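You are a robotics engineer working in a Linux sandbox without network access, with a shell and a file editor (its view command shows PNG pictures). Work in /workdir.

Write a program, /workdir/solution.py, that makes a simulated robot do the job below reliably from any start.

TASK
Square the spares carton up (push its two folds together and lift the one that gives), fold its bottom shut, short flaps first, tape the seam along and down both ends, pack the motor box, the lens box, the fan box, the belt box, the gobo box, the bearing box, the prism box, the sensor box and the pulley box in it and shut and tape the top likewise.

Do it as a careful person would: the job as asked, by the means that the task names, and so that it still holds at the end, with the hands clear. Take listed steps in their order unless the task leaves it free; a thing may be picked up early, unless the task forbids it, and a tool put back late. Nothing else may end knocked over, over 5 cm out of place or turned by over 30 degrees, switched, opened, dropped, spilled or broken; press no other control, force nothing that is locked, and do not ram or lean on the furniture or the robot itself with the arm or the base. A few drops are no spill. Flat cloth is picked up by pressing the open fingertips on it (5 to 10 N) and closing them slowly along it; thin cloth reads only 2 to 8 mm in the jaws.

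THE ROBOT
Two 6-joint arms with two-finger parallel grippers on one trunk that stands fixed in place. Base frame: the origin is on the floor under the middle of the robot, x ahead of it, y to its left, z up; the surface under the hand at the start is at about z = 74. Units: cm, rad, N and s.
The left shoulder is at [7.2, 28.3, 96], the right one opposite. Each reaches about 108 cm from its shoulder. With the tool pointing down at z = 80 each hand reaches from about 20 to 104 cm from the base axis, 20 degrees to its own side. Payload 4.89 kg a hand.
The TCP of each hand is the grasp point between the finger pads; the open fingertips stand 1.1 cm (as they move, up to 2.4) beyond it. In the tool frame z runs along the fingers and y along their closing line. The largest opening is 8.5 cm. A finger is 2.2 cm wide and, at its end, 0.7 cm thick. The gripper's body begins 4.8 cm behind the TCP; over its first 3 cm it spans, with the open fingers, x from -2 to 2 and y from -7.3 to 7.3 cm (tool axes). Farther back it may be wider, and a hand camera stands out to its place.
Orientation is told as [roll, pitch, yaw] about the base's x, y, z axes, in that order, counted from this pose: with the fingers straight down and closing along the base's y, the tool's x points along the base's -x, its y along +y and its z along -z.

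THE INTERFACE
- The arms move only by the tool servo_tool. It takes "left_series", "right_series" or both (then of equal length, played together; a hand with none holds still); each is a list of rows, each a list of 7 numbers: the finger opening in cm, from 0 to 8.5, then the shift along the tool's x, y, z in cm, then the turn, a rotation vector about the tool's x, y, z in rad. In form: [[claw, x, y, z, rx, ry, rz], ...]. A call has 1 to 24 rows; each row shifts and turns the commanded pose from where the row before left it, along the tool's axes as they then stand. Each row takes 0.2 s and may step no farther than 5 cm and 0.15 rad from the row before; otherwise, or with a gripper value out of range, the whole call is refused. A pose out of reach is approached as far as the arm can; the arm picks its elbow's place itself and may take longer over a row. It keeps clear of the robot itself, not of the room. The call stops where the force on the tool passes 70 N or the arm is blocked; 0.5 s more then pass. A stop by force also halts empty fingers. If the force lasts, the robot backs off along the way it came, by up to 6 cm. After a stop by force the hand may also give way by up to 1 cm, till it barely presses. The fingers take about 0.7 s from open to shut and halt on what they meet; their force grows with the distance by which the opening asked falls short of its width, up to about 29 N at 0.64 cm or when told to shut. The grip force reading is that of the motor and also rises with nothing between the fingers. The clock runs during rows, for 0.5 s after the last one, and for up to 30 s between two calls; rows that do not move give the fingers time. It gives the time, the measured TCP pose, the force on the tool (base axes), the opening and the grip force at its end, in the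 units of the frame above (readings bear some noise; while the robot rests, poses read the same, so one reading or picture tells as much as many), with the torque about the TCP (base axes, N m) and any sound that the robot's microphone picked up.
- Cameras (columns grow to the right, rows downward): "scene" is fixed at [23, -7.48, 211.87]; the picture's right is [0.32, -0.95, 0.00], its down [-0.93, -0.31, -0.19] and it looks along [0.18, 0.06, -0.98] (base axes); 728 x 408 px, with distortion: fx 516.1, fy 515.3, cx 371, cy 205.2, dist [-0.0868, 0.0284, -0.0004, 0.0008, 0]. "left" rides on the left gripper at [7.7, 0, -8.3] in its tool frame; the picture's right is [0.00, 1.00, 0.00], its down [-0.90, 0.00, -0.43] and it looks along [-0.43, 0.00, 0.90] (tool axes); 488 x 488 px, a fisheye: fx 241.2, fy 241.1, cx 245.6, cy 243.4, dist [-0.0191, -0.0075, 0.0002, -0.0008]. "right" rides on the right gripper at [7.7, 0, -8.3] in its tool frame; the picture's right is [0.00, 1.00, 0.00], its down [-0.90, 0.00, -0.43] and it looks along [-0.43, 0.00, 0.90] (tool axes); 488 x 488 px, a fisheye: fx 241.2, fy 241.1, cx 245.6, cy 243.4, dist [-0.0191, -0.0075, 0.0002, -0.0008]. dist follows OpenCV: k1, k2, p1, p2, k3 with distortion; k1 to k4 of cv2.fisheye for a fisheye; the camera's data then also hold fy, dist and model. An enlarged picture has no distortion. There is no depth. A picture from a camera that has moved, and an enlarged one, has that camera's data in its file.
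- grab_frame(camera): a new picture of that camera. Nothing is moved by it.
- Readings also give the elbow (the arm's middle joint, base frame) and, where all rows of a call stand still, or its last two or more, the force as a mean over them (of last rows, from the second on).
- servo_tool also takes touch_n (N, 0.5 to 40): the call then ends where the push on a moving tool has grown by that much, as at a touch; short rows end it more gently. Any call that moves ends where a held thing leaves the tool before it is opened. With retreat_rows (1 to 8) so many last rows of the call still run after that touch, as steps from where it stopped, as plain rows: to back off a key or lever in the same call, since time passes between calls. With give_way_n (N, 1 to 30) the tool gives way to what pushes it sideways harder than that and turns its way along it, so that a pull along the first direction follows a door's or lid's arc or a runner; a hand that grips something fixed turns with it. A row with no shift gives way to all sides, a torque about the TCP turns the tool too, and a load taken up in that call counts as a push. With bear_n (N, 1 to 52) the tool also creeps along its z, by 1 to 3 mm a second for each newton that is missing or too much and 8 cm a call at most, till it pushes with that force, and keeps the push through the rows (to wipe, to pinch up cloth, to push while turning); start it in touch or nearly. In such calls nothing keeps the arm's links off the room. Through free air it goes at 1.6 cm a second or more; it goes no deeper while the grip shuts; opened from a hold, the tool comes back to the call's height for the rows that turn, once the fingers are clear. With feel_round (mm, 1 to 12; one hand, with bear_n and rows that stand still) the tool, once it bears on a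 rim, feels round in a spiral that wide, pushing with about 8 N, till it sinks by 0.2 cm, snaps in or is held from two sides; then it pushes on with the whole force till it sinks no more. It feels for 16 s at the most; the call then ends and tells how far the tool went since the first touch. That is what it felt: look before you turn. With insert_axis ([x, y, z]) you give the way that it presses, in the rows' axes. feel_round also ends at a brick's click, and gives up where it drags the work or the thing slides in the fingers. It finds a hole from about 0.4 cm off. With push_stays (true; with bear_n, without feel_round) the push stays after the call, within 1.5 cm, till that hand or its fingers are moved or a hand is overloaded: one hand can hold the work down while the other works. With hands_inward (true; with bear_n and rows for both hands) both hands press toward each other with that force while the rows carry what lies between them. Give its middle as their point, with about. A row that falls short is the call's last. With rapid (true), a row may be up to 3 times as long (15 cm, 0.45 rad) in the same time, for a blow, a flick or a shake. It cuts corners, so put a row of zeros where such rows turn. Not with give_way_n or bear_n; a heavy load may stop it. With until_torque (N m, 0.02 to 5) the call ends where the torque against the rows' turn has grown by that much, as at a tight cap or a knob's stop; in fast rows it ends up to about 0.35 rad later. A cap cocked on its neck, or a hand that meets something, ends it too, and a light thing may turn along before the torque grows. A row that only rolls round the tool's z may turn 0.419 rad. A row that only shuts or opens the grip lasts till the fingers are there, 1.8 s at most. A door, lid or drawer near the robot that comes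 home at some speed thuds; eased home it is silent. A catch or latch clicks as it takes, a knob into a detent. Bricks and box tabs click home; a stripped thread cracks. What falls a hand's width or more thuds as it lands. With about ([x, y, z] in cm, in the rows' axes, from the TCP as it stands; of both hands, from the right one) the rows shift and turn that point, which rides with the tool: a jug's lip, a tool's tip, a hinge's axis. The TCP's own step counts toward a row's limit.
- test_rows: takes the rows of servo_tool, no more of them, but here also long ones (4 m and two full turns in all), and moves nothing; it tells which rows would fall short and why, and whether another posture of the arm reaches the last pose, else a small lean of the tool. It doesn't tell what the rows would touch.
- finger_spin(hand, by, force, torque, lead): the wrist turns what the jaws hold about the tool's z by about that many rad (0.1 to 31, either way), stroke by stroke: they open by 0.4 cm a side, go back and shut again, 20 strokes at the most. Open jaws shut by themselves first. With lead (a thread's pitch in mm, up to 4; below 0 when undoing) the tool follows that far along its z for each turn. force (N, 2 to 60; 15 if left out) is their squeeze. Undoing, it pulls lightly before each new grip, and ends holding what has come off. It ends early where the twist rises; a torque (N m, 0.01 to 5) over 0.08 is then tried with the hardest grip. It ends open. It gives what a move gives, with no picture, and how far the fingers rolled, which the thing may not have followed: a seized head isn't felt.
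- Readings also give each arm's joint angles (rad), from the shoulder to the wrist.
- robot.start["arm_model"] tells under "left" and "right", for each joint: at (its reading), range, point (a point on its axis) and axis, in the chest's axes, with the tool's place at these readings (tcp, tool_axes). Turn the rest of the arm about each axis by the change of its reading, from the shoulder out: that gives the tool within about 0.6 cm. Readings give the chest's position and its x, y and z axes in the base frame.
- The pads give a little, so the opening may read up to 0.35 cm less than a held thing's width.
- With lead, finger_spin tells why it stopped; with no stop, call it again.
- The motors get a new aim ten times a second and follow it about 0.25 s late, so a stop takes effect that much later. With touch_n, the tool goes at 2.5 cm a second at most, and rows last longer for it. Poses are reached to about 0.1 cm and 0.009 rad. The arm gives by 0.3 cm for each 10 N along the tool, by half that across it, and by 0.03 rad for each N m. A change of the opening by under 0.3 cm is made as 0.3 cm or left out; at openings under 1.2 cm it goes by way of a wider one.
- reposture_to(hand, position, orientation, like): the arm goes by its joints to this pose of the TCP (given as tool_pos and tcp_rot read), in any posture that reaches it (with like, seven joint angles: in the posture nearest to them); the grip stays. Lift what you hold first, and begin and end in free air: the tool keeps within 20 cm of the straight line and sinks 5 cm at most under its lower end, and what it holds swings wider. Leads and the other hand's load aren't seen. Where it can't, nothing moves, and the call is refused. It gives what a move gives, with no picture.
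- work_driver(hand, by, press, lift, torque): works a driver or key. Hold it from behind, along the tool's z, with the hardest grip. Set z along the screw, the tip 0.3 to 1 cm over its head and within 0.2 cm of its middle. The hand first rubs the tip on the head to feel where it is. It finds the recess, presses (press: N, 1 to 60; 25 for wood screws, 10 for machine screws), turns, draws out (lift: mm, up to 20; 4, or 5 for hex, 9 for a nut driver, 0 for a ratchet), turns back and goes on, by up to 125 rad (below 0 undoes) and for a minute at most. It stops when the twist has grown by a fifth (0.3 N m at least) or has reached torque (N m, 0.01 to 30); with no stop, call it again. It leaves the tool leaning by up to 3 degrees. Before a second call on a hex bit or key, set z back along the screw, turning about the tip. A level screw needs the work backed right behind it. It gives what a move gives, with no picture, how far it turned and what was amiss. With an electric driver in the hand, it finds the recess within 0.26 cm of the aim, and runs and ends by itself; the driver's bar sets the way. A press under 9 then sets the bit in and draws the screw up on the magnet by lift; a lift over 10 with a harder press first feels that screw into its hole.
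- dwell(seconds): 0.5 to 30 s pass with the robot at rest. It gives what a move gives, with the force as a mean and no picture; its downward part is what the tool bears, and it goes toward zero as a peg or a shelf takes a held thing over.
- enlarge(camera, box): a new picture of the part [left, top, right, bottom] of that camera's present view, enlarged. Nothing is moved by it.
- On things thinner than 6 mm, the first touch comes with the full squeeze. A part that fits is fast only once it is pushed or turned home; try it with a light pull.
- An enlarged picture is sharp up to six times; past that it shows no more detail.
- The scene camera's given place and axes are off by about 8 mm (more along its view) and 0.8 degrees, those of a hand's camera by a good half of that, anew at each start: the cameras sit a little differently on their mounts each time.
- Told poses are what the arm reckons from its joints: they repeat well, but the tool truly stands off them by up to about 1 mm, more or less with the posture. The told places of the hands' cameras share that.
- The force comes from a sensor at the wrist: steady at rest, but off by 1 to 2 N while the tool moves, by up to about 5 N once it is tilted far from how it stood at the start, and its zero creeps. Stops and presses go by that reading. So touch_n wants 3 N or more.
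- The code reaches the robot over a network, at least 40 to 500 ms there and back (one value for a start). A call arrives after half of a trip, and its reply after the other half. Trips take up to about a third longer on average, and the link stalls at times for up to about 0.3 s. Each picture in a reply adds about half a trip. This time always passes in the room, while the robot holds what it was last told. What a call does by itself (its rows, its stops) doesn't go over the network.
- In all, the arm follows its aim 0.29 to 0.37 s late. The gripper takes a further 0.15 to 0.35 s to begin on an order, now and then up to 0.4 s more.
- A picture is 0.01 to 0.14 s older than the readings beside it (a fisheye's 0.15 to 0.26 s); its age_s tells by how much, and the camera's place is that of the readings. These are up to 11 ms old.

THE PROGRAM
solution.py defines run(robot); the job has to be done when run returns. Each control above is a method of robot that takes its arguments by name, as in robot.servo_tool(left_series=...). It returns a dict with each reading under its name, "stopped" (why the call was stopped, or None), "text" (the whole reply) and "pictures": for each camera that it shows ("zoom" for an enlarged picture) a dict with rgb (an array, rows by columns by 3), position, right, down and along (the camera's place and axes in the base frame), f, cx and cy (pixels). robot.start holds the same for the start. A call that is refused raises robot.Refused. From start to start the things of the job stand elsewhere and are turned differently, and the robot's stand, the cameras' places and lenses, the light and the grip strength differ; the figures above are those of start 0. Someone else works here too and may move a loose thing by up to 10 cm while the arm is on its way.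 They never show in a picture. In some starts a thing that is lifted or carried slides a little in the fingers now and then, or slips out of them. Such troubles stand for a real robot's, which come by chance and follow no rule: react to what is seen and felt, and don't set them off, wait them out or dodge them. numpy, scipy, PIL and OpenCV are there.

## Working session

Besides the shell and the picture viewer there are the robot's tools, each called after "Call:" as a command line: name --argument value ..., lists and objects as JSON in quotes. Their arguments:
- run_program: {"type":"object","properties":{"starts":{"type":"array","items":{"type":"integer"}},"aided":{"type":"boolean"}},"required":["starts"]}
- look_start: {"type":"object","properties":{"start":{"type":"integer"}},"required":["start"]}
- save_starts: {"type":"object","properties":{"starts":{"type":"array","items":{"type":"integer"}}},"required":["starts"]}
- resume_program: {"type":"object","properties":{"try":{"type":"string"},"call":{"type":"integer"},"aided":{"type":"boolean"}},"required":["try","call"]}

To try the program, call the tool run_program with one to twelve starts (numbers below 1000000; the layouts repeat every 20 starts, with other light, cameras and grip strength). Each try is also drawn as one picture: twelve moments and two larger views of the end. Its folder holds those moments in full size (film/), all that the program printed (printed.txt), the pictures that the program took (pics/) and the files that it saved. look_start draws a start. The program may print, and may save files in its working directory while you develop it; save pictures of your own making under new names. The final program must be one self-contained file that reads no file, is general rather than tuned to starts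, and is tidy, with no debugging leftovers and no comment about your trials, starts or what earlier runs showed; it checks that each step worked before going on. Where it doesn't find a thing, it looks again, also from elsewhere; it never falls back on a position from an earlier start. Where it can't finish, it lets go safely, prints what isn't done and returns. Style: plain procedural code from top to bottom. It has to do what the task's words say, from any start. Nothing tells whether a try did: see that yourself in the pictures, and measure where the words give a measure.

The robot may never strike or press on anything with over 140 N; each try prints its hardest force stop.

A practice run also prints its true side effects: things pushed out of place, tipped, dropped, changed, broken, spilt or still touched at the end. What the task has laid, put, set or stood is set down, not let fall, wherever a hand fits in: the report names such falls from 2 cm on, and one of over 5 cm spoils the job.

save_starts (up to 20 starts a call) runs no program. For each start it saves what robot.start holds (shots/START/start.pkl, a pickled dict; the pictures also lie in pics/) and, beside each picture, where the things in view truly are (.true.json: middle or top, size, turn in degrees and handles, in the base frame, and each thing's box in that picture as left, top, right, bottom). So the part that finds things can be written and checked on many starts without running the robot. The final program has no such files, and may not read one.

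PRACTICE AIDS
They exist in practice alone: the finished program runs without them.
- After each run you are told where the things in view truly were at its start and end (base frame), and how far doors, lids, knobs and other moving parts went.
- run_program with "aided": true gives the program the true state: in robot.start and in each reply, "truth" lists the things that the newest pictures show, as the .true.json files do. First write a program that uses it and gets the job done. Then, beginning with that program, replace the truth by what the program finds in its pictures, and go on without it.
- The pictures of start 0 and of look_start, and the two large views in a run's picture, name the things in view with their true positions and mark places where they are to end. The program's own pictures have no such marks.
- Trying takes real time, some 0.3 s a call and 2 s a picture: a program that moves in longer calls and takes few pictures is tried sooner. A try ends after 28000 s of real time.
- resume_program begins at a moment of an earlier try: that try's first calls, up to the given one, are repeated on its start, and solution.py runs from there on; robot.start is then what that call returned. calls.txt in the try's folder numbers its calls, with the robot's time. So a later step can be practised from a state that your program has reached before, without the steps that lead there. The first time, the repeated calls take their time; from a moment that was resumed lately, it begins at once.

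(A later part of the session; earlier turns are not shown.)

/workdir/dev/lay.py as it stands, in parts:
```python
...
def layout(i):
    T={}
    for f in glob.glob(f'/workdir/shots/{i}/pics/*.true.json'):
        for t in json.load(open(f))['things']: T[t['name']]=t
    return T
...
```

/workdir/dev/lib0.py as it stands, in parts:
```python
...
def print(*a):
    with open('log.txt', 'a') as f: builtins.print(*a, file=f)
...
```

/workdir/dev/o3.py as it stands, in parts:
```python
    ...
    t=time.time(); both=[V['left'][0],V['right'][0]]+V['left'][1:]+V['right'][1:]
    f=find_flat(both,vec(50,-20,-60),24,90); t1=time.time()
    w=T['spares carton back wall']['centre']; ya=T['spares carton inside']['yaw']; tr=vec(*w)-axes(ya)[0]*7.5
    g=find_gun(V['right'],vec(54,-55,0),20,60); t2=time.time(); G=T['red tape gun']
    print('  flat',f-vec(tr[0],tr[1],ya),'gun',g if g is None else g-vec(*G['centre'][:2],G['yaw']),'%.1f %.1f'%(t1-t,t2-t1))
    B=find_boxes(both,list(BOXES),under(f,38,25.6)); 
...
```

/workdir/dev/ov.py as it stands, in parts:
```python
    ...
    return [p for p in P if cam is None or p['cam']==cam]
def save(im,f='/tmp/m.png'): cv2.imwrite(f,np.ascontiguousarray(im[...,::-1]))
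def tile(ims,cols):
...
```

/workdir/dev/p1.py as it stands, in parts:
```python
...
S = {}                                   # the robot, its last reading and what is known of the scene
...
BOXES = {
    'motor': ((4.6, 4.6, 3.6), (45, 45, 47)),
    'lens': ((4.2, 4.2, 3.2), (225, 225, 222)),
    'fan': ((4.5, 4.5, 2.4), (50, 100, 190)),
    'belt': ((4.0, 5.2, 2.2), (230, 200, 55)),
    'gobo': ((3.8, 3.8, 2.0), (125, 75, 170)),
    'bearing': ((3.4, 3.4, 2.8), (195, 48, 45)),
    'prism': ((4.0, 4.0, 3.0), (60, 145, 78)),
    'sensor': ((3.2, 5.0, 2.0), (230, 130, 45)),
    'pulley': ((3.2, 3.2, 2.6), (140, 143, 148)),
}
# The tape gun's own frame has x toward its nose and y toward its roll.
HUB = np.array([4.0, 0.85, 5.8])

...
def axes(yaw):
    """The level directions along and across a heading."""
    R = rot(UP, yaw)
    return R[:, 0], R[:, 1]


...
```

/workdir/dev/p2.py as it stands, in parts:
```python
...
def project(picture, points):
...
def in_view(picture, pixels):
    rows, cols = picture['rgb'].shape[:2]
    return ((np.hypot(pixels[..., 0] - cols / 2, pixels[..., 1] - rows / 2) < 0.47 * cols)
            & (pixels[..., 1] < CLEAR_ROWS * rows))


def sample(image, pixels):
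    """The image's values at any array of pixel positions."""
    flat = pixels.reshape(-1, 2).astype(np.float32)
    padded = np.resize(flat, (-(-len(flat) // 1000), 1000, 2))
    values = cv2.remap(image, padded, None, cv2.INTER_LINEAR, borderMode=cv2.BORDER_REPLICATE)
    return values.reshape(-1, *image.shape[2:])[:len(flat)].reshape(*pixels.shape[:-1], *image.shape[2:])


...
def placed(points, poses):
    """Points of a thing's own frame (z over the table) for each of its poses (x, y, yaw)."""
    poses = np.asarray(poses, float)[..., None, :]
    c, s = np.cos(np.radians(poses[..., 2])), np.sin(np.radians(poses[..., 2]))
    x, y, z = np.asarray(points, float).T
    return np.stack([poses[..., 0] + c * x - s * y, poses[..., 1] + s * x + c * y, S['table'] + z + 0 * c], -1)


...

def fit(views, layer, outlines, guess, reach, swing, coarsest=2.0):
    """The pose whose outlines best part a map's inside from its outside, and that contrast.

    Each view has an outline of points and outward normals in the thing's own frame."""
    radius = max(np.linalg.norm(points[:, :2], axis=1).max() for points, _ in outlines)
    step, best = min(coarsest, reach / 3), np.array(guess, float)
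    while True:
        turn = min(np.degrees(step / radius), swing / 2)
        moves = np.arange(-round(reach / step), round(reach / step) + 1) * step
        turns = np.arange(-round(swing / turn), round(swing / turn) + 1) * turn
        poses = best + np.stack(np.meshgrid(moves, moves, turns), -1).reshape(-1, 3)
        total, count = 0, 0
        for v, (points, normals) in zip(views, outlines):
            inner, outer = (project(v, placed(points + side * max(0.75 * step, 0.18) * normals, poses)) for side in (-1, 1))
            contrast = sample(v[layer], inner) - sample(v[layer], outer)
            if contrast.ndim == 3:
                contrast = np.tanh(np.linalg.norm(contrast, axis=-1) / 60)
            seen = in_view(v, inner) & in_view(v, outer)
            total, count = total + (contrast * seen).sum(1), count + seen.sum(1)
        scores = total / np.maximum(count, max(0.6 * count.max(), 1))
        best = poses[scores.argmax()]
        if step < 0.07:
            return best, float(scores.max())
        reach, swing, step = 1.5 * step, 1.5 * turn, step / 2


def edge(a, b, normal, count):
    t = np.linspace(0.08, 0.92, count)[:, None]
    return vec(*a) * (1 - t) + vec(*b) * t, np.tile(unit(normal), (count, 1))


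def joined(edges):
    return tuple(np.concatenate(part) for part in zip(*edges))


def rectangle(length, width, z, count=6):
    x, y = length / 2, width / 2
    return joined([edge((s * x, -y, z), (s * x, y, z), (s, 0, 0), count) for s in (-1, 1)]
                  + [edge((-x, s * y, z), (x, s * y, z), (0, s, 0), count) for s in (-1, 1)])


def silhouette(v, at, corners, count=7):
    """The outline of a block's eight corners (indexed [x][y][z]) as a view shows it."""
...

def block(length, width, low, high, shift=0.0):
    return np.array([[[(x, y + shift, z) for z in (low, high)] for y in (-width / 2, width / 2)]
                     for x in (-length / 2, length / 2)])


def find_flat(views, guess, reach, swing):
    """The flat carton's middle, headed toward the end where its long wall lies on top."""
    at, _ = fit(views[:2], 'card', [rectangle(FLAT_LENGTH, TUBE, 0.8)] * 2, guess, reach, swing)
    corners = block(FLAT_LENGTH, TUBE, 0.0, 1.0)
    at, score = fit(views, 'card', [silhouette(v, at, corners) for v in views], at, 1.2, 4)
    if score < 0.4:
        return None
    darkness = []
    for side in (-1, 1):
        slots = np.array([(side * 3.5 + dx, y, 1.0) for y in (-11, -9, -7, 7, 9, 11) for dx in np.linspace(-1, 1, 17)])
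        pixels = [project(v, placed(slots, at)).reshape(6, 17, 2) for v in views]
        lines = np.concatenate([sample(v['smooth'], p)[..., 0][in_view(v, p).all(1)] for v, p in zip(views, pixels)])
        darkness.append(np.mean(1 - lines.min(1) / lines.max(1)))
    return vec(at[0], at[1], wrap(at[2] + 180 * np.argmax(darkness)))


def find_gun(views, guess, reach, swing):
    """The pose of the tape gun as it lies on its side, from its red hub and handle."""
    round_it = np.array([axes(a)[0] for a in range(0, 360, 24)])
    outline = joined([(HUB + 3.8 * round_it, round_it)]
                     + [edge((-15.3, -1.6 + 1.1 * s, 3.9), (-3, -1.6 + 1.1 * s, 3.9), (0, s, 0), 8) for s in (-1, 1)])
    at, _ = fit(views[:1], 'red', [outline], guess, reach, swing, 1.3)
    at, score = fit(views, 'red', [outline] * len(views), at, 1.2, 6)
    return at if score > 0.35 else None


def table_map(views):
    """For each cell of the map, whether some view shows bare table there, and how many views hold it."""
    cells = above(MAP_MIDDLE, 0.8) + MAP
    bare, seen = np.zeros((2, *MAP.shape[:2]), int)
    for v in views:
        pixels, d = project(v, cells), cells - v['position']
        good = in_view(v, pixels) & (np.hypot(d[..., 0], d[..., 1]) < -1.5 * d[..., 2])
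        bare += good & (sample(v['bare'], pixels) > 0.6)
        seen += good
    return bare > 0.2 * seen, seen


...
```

```bash
cd /workdir/dev; for f in lib0.py kin.py gun0.py sq0.py fl0.py tp0.py; do echo "#### $f"; cat $f; done
```

```text
#### lib0.py
import time
import numpy as np
import cv2
from PIL import Image
from scipy.spatial.transform import Rotation as Rot
np.set_printoptions(precision=2, suppress=True, linewidth=160)
R0 = np.diag([-1.0, 1.0, -1.0])
S = {}
import builtins
def print(*a):
    with open('log.txt', 'a') as f: builtins.print(*a, file=f)
def A(*v): return np.array(v, float)
def unit(v):
    v = np.asarray(v, float); return v / np.linalg.norm(v)
def Rz(d): return Rot.from_euler('z', d, degrees=True).as_matrix()
def Rx(d): return Rot.from_euler('x', d, degrees=True).as_matrix()
def Ry(d): return Rot.from_euler('y', d, degrees=True).as_matrix()
def Rax(ax, d): return Rot.from_rotvec(unit(ax) * np.radians(d)).as_matrix()
def frame(z, y):
    z = unit(z); y = np.asarray(y, float); y = unit(y - z * (y @ z))
    return np.column_stack([np.cross(y, z), y, z])
def down(yaw): return Rz(yaw) @ R0
def note(r):
    S['n'] += 1
    if 'left_tool_pos' in r: S['r'] = r
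    if 'truth' in r and r['truth']:
        for t in r['truth']: S['T'][t['name']] = t
    return r
def init(robot):
    S.update(robot=robot, T={}, n=-1)
    note(robot.start)
    if 'r' not in S: note(robot.dwell(seconds=0.5))
    S['grip'] = {h: 0 if S['r'][h + '_grasp_force'] > 10 and S['r'][h + '_finger_gap'] < 3 else min(8.5, S['r'][h + '_finger_gap']) for h in ('left', 'right')}
    S['cmd'] = {h: pose(h) for h in ('left', 'right')}
def pose(h):
    r = S['r']
    return np.array(r[h + '_tool_pos'], float), Rot.from_euler('xyz', r[h + '_tcp_rot']).as_matrix() @ R0
def force(h): return np.array(S['r'][h + '_wrist_force'], float)
def status(tag=''):
    r = S['r']
    print('%s t=%.1f stop=%s' % (tag, r['time'], r['stopped']))
    for h in ('left', 'right'):
        print('    ', h[0], np.array(r[h + '_tool_pos']), np.degrees(r[h + '_tcp_rot']).round(0), 'F', force(h), 'T', np.array(r[h + '_ft_torque']), 'gap', r[h + '_finger_gap'], r[h + '_grasp_force'])
    for l in r['text'].split('\n'):
        if not (l.startswith('left_') or l.startswith('right_') or l.startswith('chest') or l.startswith('time')): print('      |', l[:300])
def snap(cam, name, box=None):
    r = S['robot'].grab_frame(camera=cam) if box is None else S['robot'].enlarge(camera=cam, box=box)
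    note(r)
    p = r['pictures'][cam if box is None else 'zoom']
    Image.fromarray(p['rgb'][::-1, ::-1] if p['down'][2] > 0.2 else p['rgb']).save('v_%s.png' % name)
    import pickle; pickle.dump(p, open('v_%s.pkl' % name, 'wb'))
    return p
def interp(a, b, t):
    return a[0] + (b[0] - a[0]) * t, a[1] @ Rot.from_rotvec(Rot.from_matrix(a[1].T @ b[1]).as_rotvec() * t).as_matrix()
def nsteps(a, b, step, turn):
    return max(1, int(np.ceil(max(np.linalg.norm(b[0] - a[0]) / step, Rot.from_matrix(a[1].T @ b[1]).magnitude() / turn))))
def move(left=None, right=None, step=4.0, turn=0.14, **kw):
    """each: list of (pos, R[, grip]) waypoints; same count if both"""
    W = {h: w for h, w in (('left', left), ('right', right)) if w is not None}
    W = {h: ([w] if isinstance(w, tuple) else w) for h, w in W.items()}
    m = max(len(w) for w in W.values()); W = {h: w + [w[-1]] * (m - len(w)) for h, w in W.items()}
    cur = {h: S['cmd'][h] for h in W}
    g = {h: S['grip'][h] for h in W}
    P = {h: [] for h in W}
    for i in range(len(next(iter(W.values())))):
        n = max(nsteps(cur[h], W[h][i], step, turn) for h in W)
        for h in W:
            w = W[h][i]
            if len(w) > 2: g[h] = w[2]
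            for k in range(n): P[h].append(interp(cur[h], w, (k + 1) / n) + (g[h],))
            cur[h] = w[:2]
    N = len(next(iter(P.values())))
    for i in range(0, N, 24):
        args = {}
        for h in W:
            rows = []; c = S['cmd'][h]
            for p, R, gg in P[h][i:i + 24]:
                rows.append([float(gg)] + list(map(float, c[1].T @ (p - c[0]))) + list(map(float, Rot.from_matrix(c[1].T @ R).as_rotvec())))
                c = (p, R)
            args[h + '_series'] = rows
            S['cmd'][h] = c; S['grip'][h] = gg
        r = note(S['robot'].servo_tool(**args, **kw))
        extra = [l[:260] for l in r['text'].split('\n') if not l.split(':')[0] in r and not l.startswith('heard')]
        if extra: print('      !!', extra)
        if r['stopped'] or 'short' in r['text']:
            for h in W: S['cmd'][h] = pose(h)
            return r
    return r
def grip(h, g, n=1):
    return move(**{h: [S['cmd'][h] + (g,)] * n})
def look(eye, at, up=(0, 0, 1)):
    """tool pose that puts the hand camera at eye looking at a point"""
    al = unit(np.asarray(at, float) - eye); dn = -np.asarray(up, float); dn = unit(dn - al * (dn @ al)); rt = np.cross(dn, al)
    C = np.column_stack([A(0, 1, 0), unit([-0.9025, 0, -0.4307]), unit([-0.4307, 0, 0.9025])])
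    R = np.column_stack([rt, dn, al]) @ C.T
    return np.asarray(eye, float) - R @ A(7.7, 0, -8.3), R
def truth(*keys):
    for n, t in S['T'].items():
        if any(k in n for k in keys): print('   T', n, {k: v for k, v in t.items() if k in ('centre', 'top', 'yaw', 'tilt', 'now')})

def zoom(cam, name, at, half):
    """enlarge round a point; half in px"""
    if cam == 'scene':
        p = S.setdefault('scene', None) or snap('scene', 'scene0'); S['scene'] = p
    else:
        P, R = pose(cam)
        p = dict(position=P + R @ A(7.7, 0, -8.3), right=R[:, 1], down=R @ A(-.9025, 0, -.4307), along=R @ A(-.4307, 0, .9025), f=241., cx=244., cy=244., model='fisheye', dist=[-.02, -.007, 0, 0])
    u, v = project(p, at)
    W, H = (728, 408) if cam == 'scene' else (488, 488)
    hw = half * W / H
    u = np.clip(u, hw, W - hw); v = np.clip(v, half, H - half)
    return snap(cam, name, [int(u - hw), int(v - half), int(u + hw), int(v + half)])
def st(tag, h):
    r = S['r']
    print('%s #%d' % (tag, S['n']), h[0], np.array(r[h + '_tool_pos']), 'F', force(h), 'T', np.array(r[h + '_ft_torque']), 'gap', r[h + '_finger_gap'], r[h + '_grasp_force'], (r['stopped'] or '')[:70], [l[:150] for l in r['text'].split('\n') if not (l.startswith('left') or l.startswith('right') or l.startswith('chest') or l.startswith('time') or l.startswith('stopped'))] or '')
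def project(p, X):
    X = np.asarray(X, float); d = X - p['position']
    x, y, z = d @ p['right'], d @ p['down'], d @ p['along']
    fy = p.get('fy', p['f']); m = p.get('model')
    if m == 'fisheye':
        r = np.hypot(x, y) + 1e-9; t = np.arctan2(r, z); k = p['dist']; t2 = t * t
        s = t * (1 + t2 * (k[0] + t2 * (k[1] + t2 * (k[2] + t2 * k[3])))) / r
        u, v = x * s, y * s
    else:
        z = np.maximum(z, 1e-3); u, v = x / z, y / z
        if m == 'radial':
            k = p['dist']; r2 = np.minimum(u * u + v * v, 1.5); s = 1 + r2 * (k[0] + r2 * (k[1] + r2 * k[4]))
            u, v = u * s + 2 * k[2] * u * v + k[3] * (r2 + 2 * u * u), v * s + k[2] * (r2 + 2 * v * v) + 2 * k[3] * u * v
    return np.stack([p['cx'] + p['f'] * u, p['cy'] + fy * v], -1)
def ray(p, uv):
    uv = np.asarray(uv, float); fy = p.get('fy', p['f']); m = p.get('model')
    u, v = (uv[..., 0] - p['cx']) / p['f'], (uv[..., 1] - p['cy']) / fy
    if m == 'fisheye':
        r = np.hypot(u, v) + 1e-9; t = r.copy(); k = p['dist']
        for _ in range(8):
            t2 = t * t; t = r / (1 + t2 * (k[0] + t2 * (k[1] + t2 * (k[2] + t2 * k[3]))))
        x, y, z = u / r * np.sin(t), v / r * np.sin(t), np.cos(t)
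    else:
        x, y = u, v
        if m == 'radial':
            k = p['dist']
            for _ in range(10):
                r2 = x * x + y * y; s = 1 + r2 * (k[0] + r2 * (k[1] + r2 * k[4]))
                x, y = (u - 2 * k[2] * x * y - k[3] * (r2 + 2 * x * x)) / s, (v - k[2] * (r2 + 2 * y * y) - 2 * k[3] * x * y) / s
        z = np.ones_like(x)
    d = x[..., None] * p['right'] + y[..., None] * p['down'] + z[..., None] * p['along']
    return d / np.linalg.norm(d, axis=-1, keepdims=True)
def onz(p, uv, z):
    d = ray(p, uv); return p['position'] + d * ((z - p['position'][2]) / d[..., 2])[..., None]
def angs():
    return ' '.join('%s=%.1f'%(''.join(w[0] for w in n.split()[2:]),t['now']) for n,t in sorted(S['T'].items()) if 'now' in t)
def see(name, cam='scene', at=None, half=100):
    old = S['T']; S['T'] = {}
    snap(cam, name) if at is None else zoom(cam, name, at, half)
    c = S['T'].get('spares carton', {}); print('  ', name, '#%d' % S['n'], c.get('centre'), c.get('yaw'), c.get('tilt'), 'in', S['T'].get('spares carton inside', {}).get('top'), angs())
    S['T'] = {**old, **S['T']}
def st2(tag):
    print(tag, '#%d' % S['n'], 'L', pose('left')[0].round(1), force('left'), 'R', pose('right')[0].round(1), force('right'), (S['r']['stopped'] or '')[:60], [l[:100] for l in S['r']['text'].split('\n') if not (l.startswith('left') or l.startswith('right') or l.startswith('chest') or l.startswith('time') or l.startswith('stopped'))] or '')
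def tip(p, R, d=2.4): return (np.asarray(p, float) - R[:, 2] * d, R)
#### kin.py
def arm_setup(model, chest):
    K = {}
    for h in ('left', 'right'):
        m = model[h]; idx = [0, 1, 3, 4, 5, 6]
        K[h] = dict(at=np.array(m['at'])[idx], rng=np.array(m['range'])[idx], pt=np.array(m['point'])[idx] + chest,
                    ax=np.array([unit(m['axis'][i]) for i in idx]), tcp=np.array(m['tcp']) + chest,
                    R=Rot.from_matrix(np.array(m['tool_axes']).T).as_matrix())
    return K
def rodr(a, t):
    k = np.array([[0, -a[2], a[1]], [a[2], 0, -a[0]], [-a[1], a[0], 0]])
    return np.eye(3) + np.sin(t) * k + (1 - np.cos(t)) * k @ k
def fk(k, q):
    R = np.eye(3); t = np.zeros(3); pts = []; axs = []
    for i in range(6):
        pts.append(R @ k['pt'][i] + t); axs.append(R @ k['ax'][i])
        Ri = rodr(k['ax'][i], q[i] - k['at'][i])
        t = t + R @ (k['pt'][i] - Ri @ k['pt'][i]); R = R @ Ri
    return R @ k['tcp'] + t, R @ k['R'], np.array(pts), np.array(axs)
def ik(k, p, R, q, it=40):
    q = np.array(q, float)
    for _ in range(it):
        pp, RR, pts, axs = fk(k, q)
        e = np.r_[(p - pp) / 30, Rot.from_matrix(R @ RR.T).as_rotvec()]
        if np.abs(e).max() < 3e-4: return q, True
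        J = np.vstack([np.cross(axs, pp - pts).T / 30, axs.T])
        dq = np.linalg.solve(J.T @ J + 1e-4 * np.eye(6), J.T @ e)
        q = q + dq * min(1, 0.4 / np.abs(dq).max())
    return q, False
def joints(h): return np.array(S['r'][h + '_joint angles'])[[0, 1, 3, 4, 5, 6]]
def by_joints(h, p, R, seed):
    if 'K' not in S: S['K'] = arm_setup(S['robot'].start.get('arm_model') or S['model'], np.array(S['r']['chest position']))
    q, ok = ik(S['K'][h], p, R, seed)
    r = note(S['robot'].reposture_to(hand=h, position=list(map(float, p)), orientation=list(map(float, Rot.from_matrix(R @ R0).as_euler('xyz'))), like=list(map(float, np.insert(q, 2, 0)))))
    S['cmd'][h] = pose(h); print('   joints', q, ok, joints(h), [l[:200] for l in r['text'].split('\n') if l.split(':')[0] not in r])
#### gun0.py
GRIP=A(-4.5,-1.6,-0.3); ROLLER=A(14.15,-5.05,0)
GH={'R':R0.copy(),'p':GRIP.copy()}   # tool pose in the gun's frame
def gunR(ang,yaw=0,roll=90): return Rz(yaw)@Ry(ang)@Rx(roll)
def gunpose(roller,ang,yaw=0,roll=90):
    Rg=gunR(ang,yaw,roll)
    return roller+Rg@(GH['p']-ROLLER),Rg@GH['R']
def gun_low(Rg):
    a=abs(Rg[2,2]); return 2.9*a+1.2*np.sqrt(max(0,1-a*a))
def gun_true():
    from scipy.optimize import least_squares
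    G=S['T']['red tape gun']; P,R=pose('right'); c=np.array(G['centre']); hd=np.array(G['handles'][0])
    def res(v):
        Rg=R@R0.T@Rot.from_rotvec(np.radians(v[3:])).as_matrix()
        dy=(np.degrees(np.arctan2(Rg[1,0],Rg[0,0]))-G['yaw']+180)%360-180
        return np.r_[(v[:3]-c)/.04,(v[:3]+Rg@A(-9.4,-1.65,0)-hd)/.05,(np.degrees(np.arccos(Rg[2,2]))-G['tilt'])/.3,dy*np.hypot(Rg[0,0],Rg[1,0])/.3,v[3]/1,v[5]/2]
    v=least_squares(res,np.r_[c,0,0,0]).x
    Rg=R@R0.T@Rot.from_rotvec(np.radians(v[3:])).as_matrix()
    print('   gun slip',v[3:],'grip at',Rg.T@(P-v[:3]),'roller',v[:3]+Rg@ROLLER)
    return v[:3],Rg
def gun_fix():
    c,Rg=gun_true(); P,R=pose('right')
    GH['R']=Rg.T@R; GH['p']=Rg.T@(P-c)
def take_gun():
    G=S['T']['red tape gun']; c=np.array(G['centre']); Rg=Rz(G['yaw'])
    g=c+Rg@GRIP
    move(right=[(g+A(0,0,8),down(G['yaw']),6),(g,down(G['yaw']))]); st('down','right')
    grip('right',0); st('grip','right')
    ro=c+Rg@ROLLER
    W=[]
    for t in np.linspace(0,1,13)[1:]:
        yaw=G['yaw']*(1-t)
        W.append(gunpose(A(ro[0],ro[1],74+gun_low(gunR(60*t,yaw,90*t))-0.3),60*t,yaw,90*t))
    for i in range(0,12,3):
        move(right=W[i:i+3],turn=0.08); st("raise","right")
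    return A(ro[0],ro[1],75.3)
#### sq0.py
def square(C,yaw):
    ex=Rz(yaw)@A(1,0,0); ez=A(0,0,1); ey=np.cross(ez,ex)
    O=A(C[0],C[1],74)
    def P(x,z): return O+ex*x+ez*z
    RL=down(yaw); RR=Rax(ey,10)@down(yaw+90)
    def V(x,z):   # inner edge of the outer fingertip
        return (P(x,z)+RR@A(0,4.25,-1.1),RR)
    move(left=[(P(-12.6,16),RL,0),(P(-12.6,4),RL),(P(-12.6,2.55),RL)],right=[V(27,14)+(8.5,),V(27,2),V(27,0.3)]); st2('over')
    move(right=V(23,0.3),step=0.2,touch_n=10); st2('push')
    for i in range(6):
        F=force('right')@ex
        if F>42: break
        move(right=(S['cmd']['right'][0]-ex*min(1.2,(45-F)/17),RR),step=0.4); st2('push')
    xl=(S['cmd']['left'][0]-O)@ex+1.1   # fold at rest
    xr=(S['cmd']['right'][0]-V(0,0.3)[0])@ex
    over=xl+37-xr; print('overlap',over,xl)
    def at(a):
        d=np.interp(a,[2,10,20,40,90,110],[over,over,over*0.55,0.8,0.4,0.3])
        t=np.interp(a,[40,70,90,110],[0,15,30,48]); r=np.radians(a); TL=Rax(ey,-t)
        top=0.35+15*np.sin(r)+0.35
        z=min(0.3+15*(np.sin(r)-np.sin(np.radians(2))),top-1.48+np.interp(a,[90,105,115],[0.5,0.3,0]))
        xw=22+(z-0.35)/np.tan(r)+0.35/np.sin(r)
        x=np.interp(a,[40,80],[22+15*np.cos(r)+0.35*np.sin(r),xw])
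        return dict(left=(P(xl-0.35*np.sin(r),0.15+2.2*np.sin(np.radians(t)))+TL@(-ex*1.1+ez*2.4),TL@RL),right=V(xl+x-d,z))
    def both(angles): move(left=[at(a)['left'] for a in angles],right=[at(a)['right'] for a in angles],step=0.6,turn=0.06); st2('arc%d'%angles[-1]); see('c%d'%angles[-1])
    both([5,10]); both([15,20,30,40]); both([50,60,70]); both([80,90]); both([100,105,110])
    pl,R=S['cmd']['left']
    move(left=[(pl-ex*3+ez*1,R),(pl-ex*12+ez*8,R)]); see('leftoff')
    move(right=[at(a)['right'] for a in (115,120,125,130,134)],step=0.6); st2('134'); see('c134')
    move(right=[at(a)['right'] for a in range(130,64,-5)],step=0.8); st2('back'); 
    move(right=(S['cmd']['right'][0]+ez*6+ex*2,RR)); see('free')
def clamp_pose(c,ax,half,spin,side,tilt=45,gap=6.0):
    # side -1: hand at -ax end. spin: turn about ax
    out=ax*side; T=Rax(ax,spin); t=np.radians(tilt)
    z=T@(-out*np.sin(t)-A(0,0,1)*np.cos(t)); x=T@(out*np.cos(t)-A(0,0,1)*np.sin(t))
    R=np.column_stack([x,np.cross(z,x),z])
    return (c+out*half-z*2.0+x*1.1,R,gap)
def box_true():
    t=S['T']['spares carton']; i=np.array(S['T']['spares carton inside']['top'])
    return t,i
def turn_over(c,ax,z1,deg,c1=None):
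    c1=A(c[0],c[1],z1) if c1 is None else c1
    def both(c,half,spin,**kw): return move(left=clamp_pose(c,ax,half,spin,-1),right=clamp_pose(c,ax,half,spin,1),**kw)
    both(c+A(0,0,4),14,-deg/2); both(c,12.5,-deg/2); both(c,10.9,-deg/2,step=0.3); st2('clamp')
    top=A(c[0],c[1],74+16.5)
    both(top,10.9,-deg/2,step=1.5); st2('up'); see('up')
    for s in np.linspace(-deg/2,deg/2,4)[1:]: both(top,10.9,s,turn=0.08); st2('turn')
    see('turned')
    both(c1+A(0,0,1),10.9,deg/2,step=1.5); both(c1,10.9,deg/2,step=0.3); st2('down')
    both(c1,13,deg/2,step=0.6); see('stood')
    both(c1+A(0,0,6),16,0)
#### fl0.py
EZ=A(0,0,1)
def flap_tip(c,out,half,a,r=5.0,lift=0.35):
    """closed finger, vertical, camera outward. c = rim centre"""
    t=np.radians(a); u=-out*np.sin(t)+EZ*np.cos(t); n=out*np.cos(t)+EZ*np.sin(t)
    p=c+out*half+u*r+n*lift
    R=np.column_stack([out,np.cross(-EZ,out),-EZ])
    s=np.interp(a,[80,100],[1.1,-1.1])
    return (p+out*s+EZ*2.4,R,0)
def long_tip(c,out,side,a,r=5.5,tilt=35):
    t=np.radians(a); u=-out*np.sin(t)+EZ*np.cos(t); n=out*np.cos(t)+EZ*np.sin(t)
    p=c+out*7.5+u*r+n*0.35
    k=np.radians(tilt); z=-side*np.sin(k)-EZ*np.cos(k); x=side*np.cos(k)-EZ*np.sin(k)
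    R=np.column_stack([x,np.cross(z,x),z])
    s=np.interp(a,[80,100],[0.7,-0.7])
    return (p+out*s-z*2.4-x*1.1+side*1.0,R,0)
#### tp0.py
def soft(ang):
    a=np.radians(ang); h=A(-np.cos(a),np.sin(a)); p=A(np.sin(a),np.cos(a))
    return 0.025*np.outer(h,h)+0.13*np.outer(p,p)
def gp(T,q,ang): return gunpose(T['c']+T['ex']*q[0]+EZ*q[1],ang,T['Y'])
def felt(T):
    F=force('right')-T['F0']; return A(F@T['ex'],F[2])
def roll_on(T,pts,n,f=5):
    """pts: (s, z, ang) contact points on one face with normal n"""
    for s,z,ang in pts:
        C=soft(ang)
        q=A(s,z)+n*(1.1+T['o'])-f*C@n
        r=move(right=gp(T,q,ang),step=1.0,turn=0.08)
        fn=felt(T)@n
        T['o']+=np.clip((fn-f)*(n@C@n)*0.7,-0.25,0.4)
        print('   roll',s,z,ang,'fn %.1f'%fn,felt(T).round(1),'o %.2f'%T['o'],'gap',S['r']['right_finger_gap'],r.get('heard') or '',r['stopped'] or '')
def land(T,s,z,ang,n,gap=0.6):
    move(right=gp(T,A(s,z)+n*(1.1+gap),ang),step=1.0,turn=0.08)
    r=move(right=gp(T,A(s,z)+n*(1.1-1.2),ang),step=0.1,touch_n=3)
    p0=gp(T,A(s,z)+n*1.1,ang)[0]; d=pose('right')[0]-p0; d=A(d@T['ex'],d[2])@n
    fn=felt(T)@n; T['o']=d+max(0,fn)*(n@soft(ang)@n)*0.8
    print('   land',s,z,ang,'d %.2f fn %.1f o %.2f'%(d,fn,T['o']),r.get('heard') or '',(r['stopped'] or '')[:40])
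```

```bash
cd /workdir/dev; for f in e7.py e8.py e11.py e13.py off.py lay.py; do echo "#### $f"; cat $f; done
```

```text
#### e7.py
def run(robot):
    init(robot)
    c=A(49.9,-15.8,91.5); Y=-54; ex=Rz(Y)@A(1,0,0); ey=np.cross(EZ,ex)
    GH['p']=A(-4.65,-1.67,-0.08)
    def G(s,z,ang): return gunpose(c+ex*s+EZ*z,ang,Y)
    RL=down(Y)
    move(right=gunpose(A(62,-44,86),90,-10))
    by_joints('right',*G(15,-6,110),A(-0.54,0.16,2.14,0.73,-0.42,0.44)); note(robot.dwell(seconds=0.5))
    T=dict(c=c,ex=ex,Y=Y,F0=force('right'),o=0)
    land(T,11.35,-6,110,A(1,0))
    roll_on(T,[(11.35,z,110) for z in (-5,-3.5,-2,-0.5,0.6)],A(1,0),4.5)
    move(right=[G(11.7,1.7,105),G(10.8,1.8,75)],step=1,turn=0.08)
    land(T,10.6,0,70,A(0,1))
    roll_on(T,[(s,0,70) for s in (10,9,8)],A(0,1))
    move(left=[(c-ex*7+EZ*8,RL),(c-ex*7+ey*16+EZ*12,RL)])
    roll_on(T,[(6,0,55),(4,0,40),(1,0,30),(-2,0,30),(-5,0,30),(-8,0,30),(-10,0,30)],A(0,1))
    move(left=[(c+ex*5+ey*15+EZ*12,RL),(c+ex*5+EZ*8,RL)])
    move(left=[(c+ex*5+EZ*2,RL),(c+ex*5+EZ*0.8,RL)],step=1.5); st2('hold')
    roll_on(T,[(-11,0,30),(-11.8,0,30)],A(0,1))
    move(right=[G(-13.1,0.5,30)],step=0.6)
    land(T,-11.35,-1.0,30,A(-1,0))
    roll_on(T,[(-11.35,z,30) for z in (-1.5,-2.5,-3.5,-5,-6.5)],A(-1,0),6)
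    roll_on(T,[(-11.35,-6.5,a) for a in (38,44,48,52,56,60)],A(-1,0),4)
    move(right=G(-14,-6.5,50),step=0.5); st('off','right'); move(right=[G(-18,-5,50),G(-18,4,60),gunpose(A(30,-34,96),70,-65)]); st('off2','right')
    move(left=(S['cmd']['left'][0]+EZ*10,S['cmd']['left'][1]))
    move(left=look(c-ex*28+EZ*4+ey*6,c-ex*11+EZ*3,-ex)); st('l','left'); zoom('left','l1',c-ex*11-EZ*3,90)
    see('top','scene',c,80)
#### e8.py
def run(robot):
    init(robot)
    c=A(47.7,-2.9,86.35); ax=lambda y: Rz(y)@A(1,0,0)
    def both(c,Y,half,**kw): return move(left=clamp_pose(c,ax(Y),half,0,-1),right=clamp_pose(c,ax(Y),half,0,1),**kw)
    both(c+EZ*12,-86,16); both(c,-86,14); both(c,-86,10.9,step=0.3); st2('clamp')
    both(c+EZ*1,-86,10.9,step=0.5); st2('up')
    c1=A(50,-16,86.35); Y=-55
    for t in (.25,.5,.75,1): both(c+(c1-c)*t+EZ,-86+31*t,10.9,step=1.5,turn=0.08)
    both(c1,Y,10.9,step=0.3); st2('down'); both(c1,Y,14,step=0.6); both(c1+EZ*12,Y,16); see('moved')
    c=A(c1[0],c1[1],91.5); ex=ax(Y); RL=down(Y)
    move(left=[(c-ex*7+EZ*12,RL,7),(c-ex*7+EZ*5,RL)],right=(A(50,-48,100),down(0)))
    move(left=(c-ex*7+EZ*0.6,RL),step=1); st2('hold'); see('held')
    S['T'].setdefault('red tape gun',dict(centre=[49.9,-46.8,76.9],yaw=5,tilt=0,handles=[[40.6,-49.2,76.9]]))
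    ro=take_gun()
    move(right=gunpose(ro+EZ*6,90)); st2('lifted')
    move(right=[gunpose(A(62,-42,86),90,-30),gunpose(c+ex*17-EZ*5,100,Y)],turn=0.1); st2('there'); see('g1'); gun_true()
#### e11.py
def run(robot):
    init(robot)
    c=A(49.9,-15.8,91.5); Y=-54; ex=Rz(Y)@A(1,0,0); ey=np.cross(EZ,ex)
    GH['p']=A(-4.65,-1.67,-0.08)
    def G(s,z,ang): return gunpose(c+ex*s+EZ*z,ang,Y)
    RL=down(Y)
    move(left=(S['cmd']['left'][0]-EZ*1.2,RL),step=0.5); st2('hold')
    move(right=[G(-13.1,0.8,30),G(-13.3,0.5,5)],step=0.6); st('a','right'); print(G(-13.3,0.5,5)[0],joints('right'))
    note(robot.dwell(seconds=0.5))
    T=dict(c=c,ex=ex,Y=Y,F0=force('right'),o=0); see('a'); 
    land(T,-11.35,-1.0,5,A(-1,0))
    roll_on(T,[(-11.35,z,5) for z in (-1.3,-1.6,-2,-2.5,-3,-3.5,-4,-4.5,-5,-5.5,-6,-6.5)],A(-1,0),5)
    st('a','right'); print(joints('right')); see('b')
    roll_on(T,[(-11.35,-6.5,a) for a in (15,25,35,44,48,52,56,60)],A(-1,0),4)
    move(right=G(-14,-6.5,50),step=0.5); st('off','right'); move(right=[G(-18,-5,50),G(-18,4,60),gunpose(A(30,-34,96),70,-65)]); st('off2','right')
    move(left=(S['cmd']['left'][0]+EZ*10,S['cmd']['left'][1]))
    move(left=look(c-ex*28+EZ*4+ey*6,c-ex*11+EZ*3,-ex)); st('l','left'); zoom('left','l1',c-ex*11-EZ*3,90)
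#### e13.py
def run(robot):
    dev_init(robot)
    go(left=(above(S['aim']['left'][0],34),DOWN),right=(above(S['aim']['right'][0],34),DOWN))
    def view(at,yaw,lean,dist):
        R=leaning(-axes(yaw)[0],lean)
        return (above(at,0)-R[:,2]*dist-R@vec(7.7,0,-8.3),R)
    for yaw,lean,dist in ((0,-10,48),(-80,-28,37),(-80,22,37),(0,25,33),(0,-12,30),(80,22,37),(80,-28,37)):
        why=move(left=view((52,14),yaw,lean,dist),right=view((52,-42),yaw,lean,dist)); rest(); st(str(why))
        for h in HANDS: call('grab_frame',camera=h)
#### off.py
exec(open('/workdir/dev/lib0.py').read()); exec(open('/workdir/dev/kin.py').read())
import pickle; del print
st=pickle.load(open('/workdir/shots/19/start.pkl','rb'))
K=arm_setup(st['arm_model'],np.array(st['chest position']))
def track(h,ways,q=None,verbose=True):
    k=K[h]; q=k['at'] if q is None else q
    cur=fk(k,q)[:2]
    for w in ways:
        n=nsteps(cur,w,2,0.07); worst=0; okall=True; low=999
        for i in range(n):
            p,R=interp(cur,w,(i+1)/n); q2,ok=ik(k,p,R,q); worst=max(worst,np.abs(q2-q).max()); q=q2
            okall&=ok and (q>=k['rng'][:,0]).all() and (q<=k['rng'][:,1]).all()
            low=min(low,fk(k,q)[2][3:,2].min())
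        cur=w[:2]; pts=fk(k,q)[2]
        if verbose: print(h[0],w[0].round(0),'q',q,'ok' if okall else 'BAD','jump %.2f'%worst,'w1',pts[3].round(0),'w2',pts[4].round(0),'w3',pts[5].round(0),'low %.0f'%low)
    return q
exec(open('/workdir/dev/gun0.py').read())
def caps(h,q,gun=False):
    k=K[h]; p,R,pts,ax=fk(k,q); n=unit(pts[1]-pts[0])
    el_in=pts[2]+n*13.7
    C=[(pts[0]-A(0,0,15),pts[0]+A(0,0,2),6.3,'base'),(pts[0],pts[1]+n*2,6.0,'sh'),(pts[1],el_in,5.5,'up'),(el_in+n*2,pts[2],6,'el'),(pts[2],pts[3],4.4,'fore'),(pts[3]-n*2,pts[4],4.3,'w1'),
       (pts[4]-ax[4]*np.sign(ax[4]@(p-pts[4]))*2,p-R[:,2]*24.2,4.3,'w2'),(p-R[:,2]*26,p-R[:,2]*8,4.3,'w3'),(p-R[:,2]*7+R[:,1]*4,p-R[:,2]*7-R[:,1]*4,3,'kn'),(p+R[:,2]*1,p-R[:,2]*6,2,'fing'),(p+R@A(7.7,0,-9.5),p+R@A(5,0,-12),2.3,'cam')]
    if gun:
        Rg=R@R0.T; o=p-Rg@GRIP
        C+=[(o+Rg@A(-14.5,-1.6,0),o+Rg@A(-2,-1.6,0),1.8,'handle'),(o+Rg@A(4,.85,0),o+Rg@A(4,.85,0.01),5.9,'roll'),(o+Rg@A(8,-2,0),o+Rg@A(13,-4,0),3,'nose')]
    return C
def segd(a,b,c,d):
    u=b-a;v=d-c;w=a-c;A_=u@u;B=u@v;C_=v@v;D=u@w;E=v@w;den=A_*C_-B*B
    s=np.clip((B*E-C_*D)/den,0,1) if den>1e-9 else 0
    t=np.clip((B*s+E)/max(C_,1e-9),0,1); s=np.clip((B*t-D)/max(A_,1e-9),0,1)
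    return np.linalg.norm(a+u*s-c-v*t)
def clear(C1,C2): return min((segd(a,b,c,d)-r-s,n+'-'+m) for a,b,r,n in C1 for c,d,s,m in C2)
def selfclear(C): return min(clear(C[:3],C[5:]),clear(C[4:5],C[8:]))
def margin(h,q):
    m=np.minimum(q-K[h]['rng'][:,0],K[h]['rng'][:,1]-q); return m.min().round(2),int(m.argmin())+1
#### lay.py
exec(open('/workdir/dev/cam.py').read())
import json
def layout(i):
    T={}
    for f in glob.glob(f'/workdir/shots/{i}/pics/*.true.json'):
        for t in json.load(open(f))['things']: T[t['name']]=t
    return T
def start(i): return pickle.load(open(f'/workdir/shots/{i}/start.pkl','rb'))
```

```bash
cd /workdir/dev; python3 - <<'E'
s=open('p1.py').read()
s=s.replace("HUB = np.array([4.0, 0.85, 5.8])","HUB = np.array([3.6, 0.9, 5.4])")
for a,b in {"(45, 45, 47)":"(70, 70, 72)","(225, 225, 222)":"(232, 232, 228)","(50, 100, 190)":"(75, 130, 205)","(230, 200, 55)":"(238, 206, 55)","(125, 75, 170)":"(140, 95, 185)","(195, 48, 45)":"(220, 80, 75)","(60, 145, 78)":"(85, 162, 100)","(230, 130, 45)":"(240, 148, 52)","(140, 143, 148)":"(172, 174, 178)"}.items(): s=s.replace(a,b)
open('p1.py','w').write(s)
s=open('p2.py').read()
s=s.replace('''    step, best = min(coarsest, reach / 3), np.array(guess, float)
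    while True:
        turn = min(np.degrees(step / radius), swing / 2)
        moves = np.arange(-round(reach / step), round(reach / step) + 1) * step
        turns = np.arange(-round(swing / turn), round(swing / turn) + 1) * turn
        poses = best + np.stack(np.meshgrid(moves, moves, turns), -1).reshape(-1, 3)
        total, count = 0, 0
        for v, (points, normals) in zip(views, outlines):
            inner, outer = (project(v, placed(points + side * max(0.75 * step, 0.18) * normals, poses)) for side in (-1, 1))
            contrast = sample(v[layer], inner) - sample(v[layer], outer)
            if contrast.ndim == 3:
                contrast = np.tanh(np.linalg.norm(contrast, axis=-1) / 60)
            seen = in_view(v, inner) & in_view(v, outer)
            total, count = total + (contrast * seen).sum(1), count + seen.sum(1)
        scores = total / np.maximum(count, max(0.6 * count.max(), 1))
        best = poses[scores.argmax()]
        if step < 0.07:
            return best, float(scores.max())
        reach, swing, step = 1.5 * step, 1.5 * turn, step / 2
''','''    step, best = min(coarsest, reach / 3), np.array(guess, float)
    while step > 0.035:
        turn = min(np.degrees(step / radius), swing / 2)
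        moves = np.arange(-round(reach / step), round(reach / step) + 1) * step
        turns = np.arange(-round(swing / turn), round(swing / turn) + 1) * turn
        poses = best + np.stack(np.meshgrid(moves, moves, turns), -1).reshape(-1, 3)
        best = poses[contrasts(views, layer, outlines, poses, max(0.75 * step, 0.2)).argmax()]
        reach, swing, step = 1.5 * step, 1.5 * turn, step / 2
    return best, float(contrasts(views, layer, outlines, best[None], np.clip(radius / 20, 0.3, 0.7))[0])
''')
s=s.replace('''def fit(views, layer''','''def contrasts(views, layer, outlines, poses, offset):
    """For each pose, the mean step of a map from just inside the outlines to just outside."""
    total, count = 0, 0
    for v, (points, normals) in zip(views, outlines):
        inner, outer = (project(v, placed(points + side * offset * normals, poses)) for side in (-1, 1))
        contrast = sample(v[layer], inner) - sample(v[layer], outer)
        if contrast.ndim == 3:
            contrast = np.tanh(np.linalg.norm(contrast, axis=-1) / 60)
        seen = in_view(v, inner) & in_view(v, outer)
        total, count = total + (contrast * seen).sum(1), count + seen.sum(1)
    return total / np.maximum(count, max(0.6 * count.max(), 1))


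def fit(views, layer''')
s=s.replace('''def block(length, width, low, high, shift=0.0):
    return np.array([[[(x, y + shift, z) for z in (low, high)]''','''def block(length, width, low, high):
    return np.array([[[(x, y, z) for z in (low, high)]''')
a=s.index('    round_it = np.array([axes(a)[0]'); b=s.index('def table_map')
s=s[:a]+'''    round_it = np.array([axes(a)[0] for a in range(0, 360, 24)])
    hub = (HUB + 3.7 * round_it, round_it)
    handle = [edge((-15, -1.6 + 1.2 * s, 3.4), (-3, -1.6 + 1.2 * s, 3.4), (0, s, 0), 8) for s in (-1, 1)]
    at, _ = fit(views[:2], 'red', [joined([hub] + handle)] * 2, guess, reach, swing, 1.3)
    corners = block(12.8, 2.1, 1.4, 4.4) + (-8.7, -1.6, 0)
    outlines = []
    for v in views:
        points, normals = silhouette(v, at, corners, 8)
        outlines.append(joined([hub, (points[points[:, 0] < -3], normals[points[:, 0] < -3])]))
    at, score = fit(views, 'red', outlines, at, 1.2, 6)
    S['score'] = score
    return at if score > 0.35 else None


'''+s[b:]
s=s.replace("    if score < 0.4:\n        return None\n    darkness","    S['score'] = score\n    if score < 0.4:\n        return None\n    darkness")
open('p2.py','w').write(s)
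s=open('o3.py').read()
s=s.replace("t1=time.time()","t1=time.time(); s1=S['score']").replace("'%.1f %.1f'%(t1-t,t2-t1))","'%.1f %.1f'%(t1-t,t2-t1),'scores %.2f %.2f'%(s1,S['score']))")
open('o3.py','w').write(s)
E
python3 o3.py
```

```text
040_start27 {'left': array([-0.39, -0.01], dtype=float32), 'right': array([-0.42,  0.  ], dtype=float32)}
  flat [ 0.04  0.21 -0.47] gun [ 0.   -0.09  0.36] 0.3 0.3 scores 0.90 1.00
   mot [ 0.1  0.  -0. ] len [ 0.1 -0.2  0.3] fan [ 0.2 -0.   0.4] bel [-0.1  0.   0.7] gob [-0.  -0.  -0.4] bea [ 0.3  0.1 -0.4] pri [0.2 0.1 0. ] sen [ 0.1  0.1 -0.8] pul [ 0.1 -0.1 -0. ] 9 0.7
   [('mot', 85, 83, 85), ('len', 227, 222, 217), ('fan', 93, 143, 213), ('bel', 239, 205, 59), ('gob', 118, 74, 149), ('bea', 236, 125, 118), ('pri', 111, 166, 118), ('sen', 240, 149, 59), ('pul', 176, 175, 176)]
040_start31 {'left': array([-0.44,  0.01], dtype=float32), 'right': array([-0.45,  0.01], dtype=float32)}
  flat [-0.14  0.24 -0.4 ] gun [0.08 0.26 1.13] 0.2 0.4 scores 0.88 0.97
   mot [-0.  0.  0.] len [ 0.  -0.1  0. ] fan [-0.1  0.  -0.4] bel [-0.1 -0.1  0.3] gob [ 0.1  0.1 -0.4] bea [ 0.   0.  -0.1] pri [ 0.  -0.3  0.3] sen [-0.  -0.   0.1] pul [0.1 0.  0.9] 9 0.7
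   [('mot', 92, 96, 99), ('len', 243, 245, 244), ('fan', 119, 175, 243), ('bel', 249, 236, 72), ('gob', 168, 133, 215), ('bea', 232, 90, 81), ('pri', 108, 185, 128), ('sen', 246, 158, 55), ('pul', 193, 200, 206)]
040_start36 {'left': array([-0.41, -0.04], dtype=float32), 'right': array([-0.43,  0.04], dtype=float32)}
  flat [ 0.22 -0.05 -0.37] gun [-0.1   0.01  0.45] 0.4 0.4 scores 0.83 1.00
   mot [ 0.3 -0.1 -0.2] len [ 0.  -0.1 -0.5] fan [-0.  -0.1  0.3] bel [-0.  -0.1 -0.3] gob [ 0.1 -0.  -0.8] bea [ 0.1  0.  -0.2] pri [ 0.1 -0.1  0.1] sen [ 0.  -0.1  0.2] pul [ 0.1 -0.1 -0. ] 9 0.6
   [('mot', 133, 131, 127), ('len', 243, 241, 229), ('fan', 99, 150, 217), ('bel', 246, 222, 57), ('gob', 160, 120, 187), ('bea', 207, 72, 62), ('pri', 111, 178, 119), ('sen', 238, 150, 47), ('pul', 179, 180, 176)]
040_start29 {'left': array([-0.47,  0.  ], dtype=float32), 'right': array([-0.39, -0.02], dtype=float32)}
  flat [ 0.08 -0.46 -0.04] gun [0.28 0.31 0.88] 0.3 0.4 scores 0.76 1.00
   mot [ 0.  -0.1 -0.4] len [ 0.  -0.1  0.2] fan [-0.1 -0.1 -0.2] bel [ 0.1 -0.1  0.2] gob [ 0.1 -0.1 -0.1] bea [ 0.1 -0.1  0.2] pri [ 0.  -0.1  0.5] sen [ 0.  -0.1 -0.3] pul [ 0.1 -0.1  0.7] 9 0.6
   [('mot', 75, 79, 81), ('len', 192, 199, 198), ('fan', 86, 129, 186), ('bel', 193, 176, 45), ('gob', 129, 97, 170), ('bea', 173, 58, 51), ('pri', 98, 154, 112), ('sen', 195, 123, 39), ('pul', 142, 150, 153)]
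039_start5 {'left': array([-0.43,  0.01], dtype=float32), 'right': array([-0.44,  0.01], dtype=float32)}
  flat [ 0.45 -0.08 -0.05] gun [0.11 0.05 0.37] 0.3 0.3 scores 0.95 1.00
   len [ 0.1 -0.1  0.5] fan [0.1 0.2 0.1] bel [0.1 0.  0.3] gob [-0.   0.2  0.9] bea [-0.1  0.1  0.7] pri [ 0.1 -0.1  1.5] sen [0.3 0.  1.1] pul [ 0.  -0.1  0.6] 8 0.6
   [('mot', 69, 69, 68), ('len', 210, 207, 201), ('fan', 72, 120, 195), ('bel', 211, 180, 42), ('gob', 103, 68, 133), ('bea', 179, 55, 47), ('pri', 100, 161, 112), ('sen', 216, 132, 46), ('pul', 146, 146, 150)]
039_start17 {'left': array([-0.4 , -0.01], dtype=float32), 'right': array([-0.42, -0.01], dtype=float32)}Traceback (most recent call last):
  File "/workdir/dev/o3.py", line 8, in <module>
    w=T['spares carton back wall']['centre']; ya=T['spares carton inside']['yaw']; tr=vec(*w)-axes(ya)[0]*7.5
      ~^^^^^^^^^^^^^^^^^^^^^^^^^^^
KeyError: 'spares carton back wall'
```

```bash
cd /workdir/dev; cat > o5.py <<'E'
exec(open('lay.py').read())
import matplotlib
E
python3 -c "import matplotlib" 2>&1; cat > o5.py <<'E'
exec(open('lay.py').read())
import cv2, numpy as np
ims=[]
for i in range(20):
    T=layout(i); im=np.full((260,420,3),255,np.uint8)
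    def px(p): return (int((55-p[1])*3),int((100-p[0])*3))
    def rect(c,yaw,l,w,col,t=1):
        a=np.radians(yaw); ex=np.array([np.cos(a),np.sin(a)]); ey=np.array([-ex[1],ex[0]])
        cv2.polylines(im,[np.array([px(np.array(c[:2])+ex*l/2*s+ey*w/2*u) for s,u in ((1,1),(1,-1),(-1,-1),(-1,1))])],True,col,t)
    for y in range(-80,60,20): cv2.line(im,px((100,y)),px((0,y)),(230,230,230))
    for x in range(20,100,20): cv2.line(im,px((x,60)),px((x,-90)),(230,230,230))
    for n,t in T.items():
        if n.endswith(' box'): rect(t['centre'],t['yaw'],t['size'][0],t['size'][1],(200,0,0))
        elif n=='spares carton':
            a=np.radians(t['yaw']); rect(np.array(t['centre'][:2])+7.5*np.array([np.cos(a),np.sin(a)]),t['yaw'],37,24.6,(0,120,200),2)
        elif 'gun' in n: rect(t['centre'],t['yaw'],30.7,12.5,(0,0,255))
        elif 'carton' not in n and 'size' in t and 'centre' in t: rect(t['centre'],t.get('yaw',0),t['size'][0],t['size'][1],(0,150,0)); 
    rect((50,-15),-55,22.7,15.7,(150,150,150)); rect((50,-14.5),-82,37,24.6,(180,180,180))
    cv2.putText(im,str(i),(3,15),0,.5,(0,0,0)); cv2.rectangle(im,(0,0),(419,259),(0,0,0)); ims.append(im)
    if i==0: print({n:(t.get('centre'),t.get('size')) for n,t in T.items() if 'carton' not in n and not n.endswith(' box')})
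cv2.imwrite('/tmp/m.png',np.vstack([np.hstack(ims[k:k+4]) for k in range(0,20,4)]))
E
python3 o5.py
```

```text
Traceback (most recent call last):
  File "<string>", line 1, in <module>
    import matplotlib
ModuleNotFoundError: No module named 'matplotlib'
{}
```

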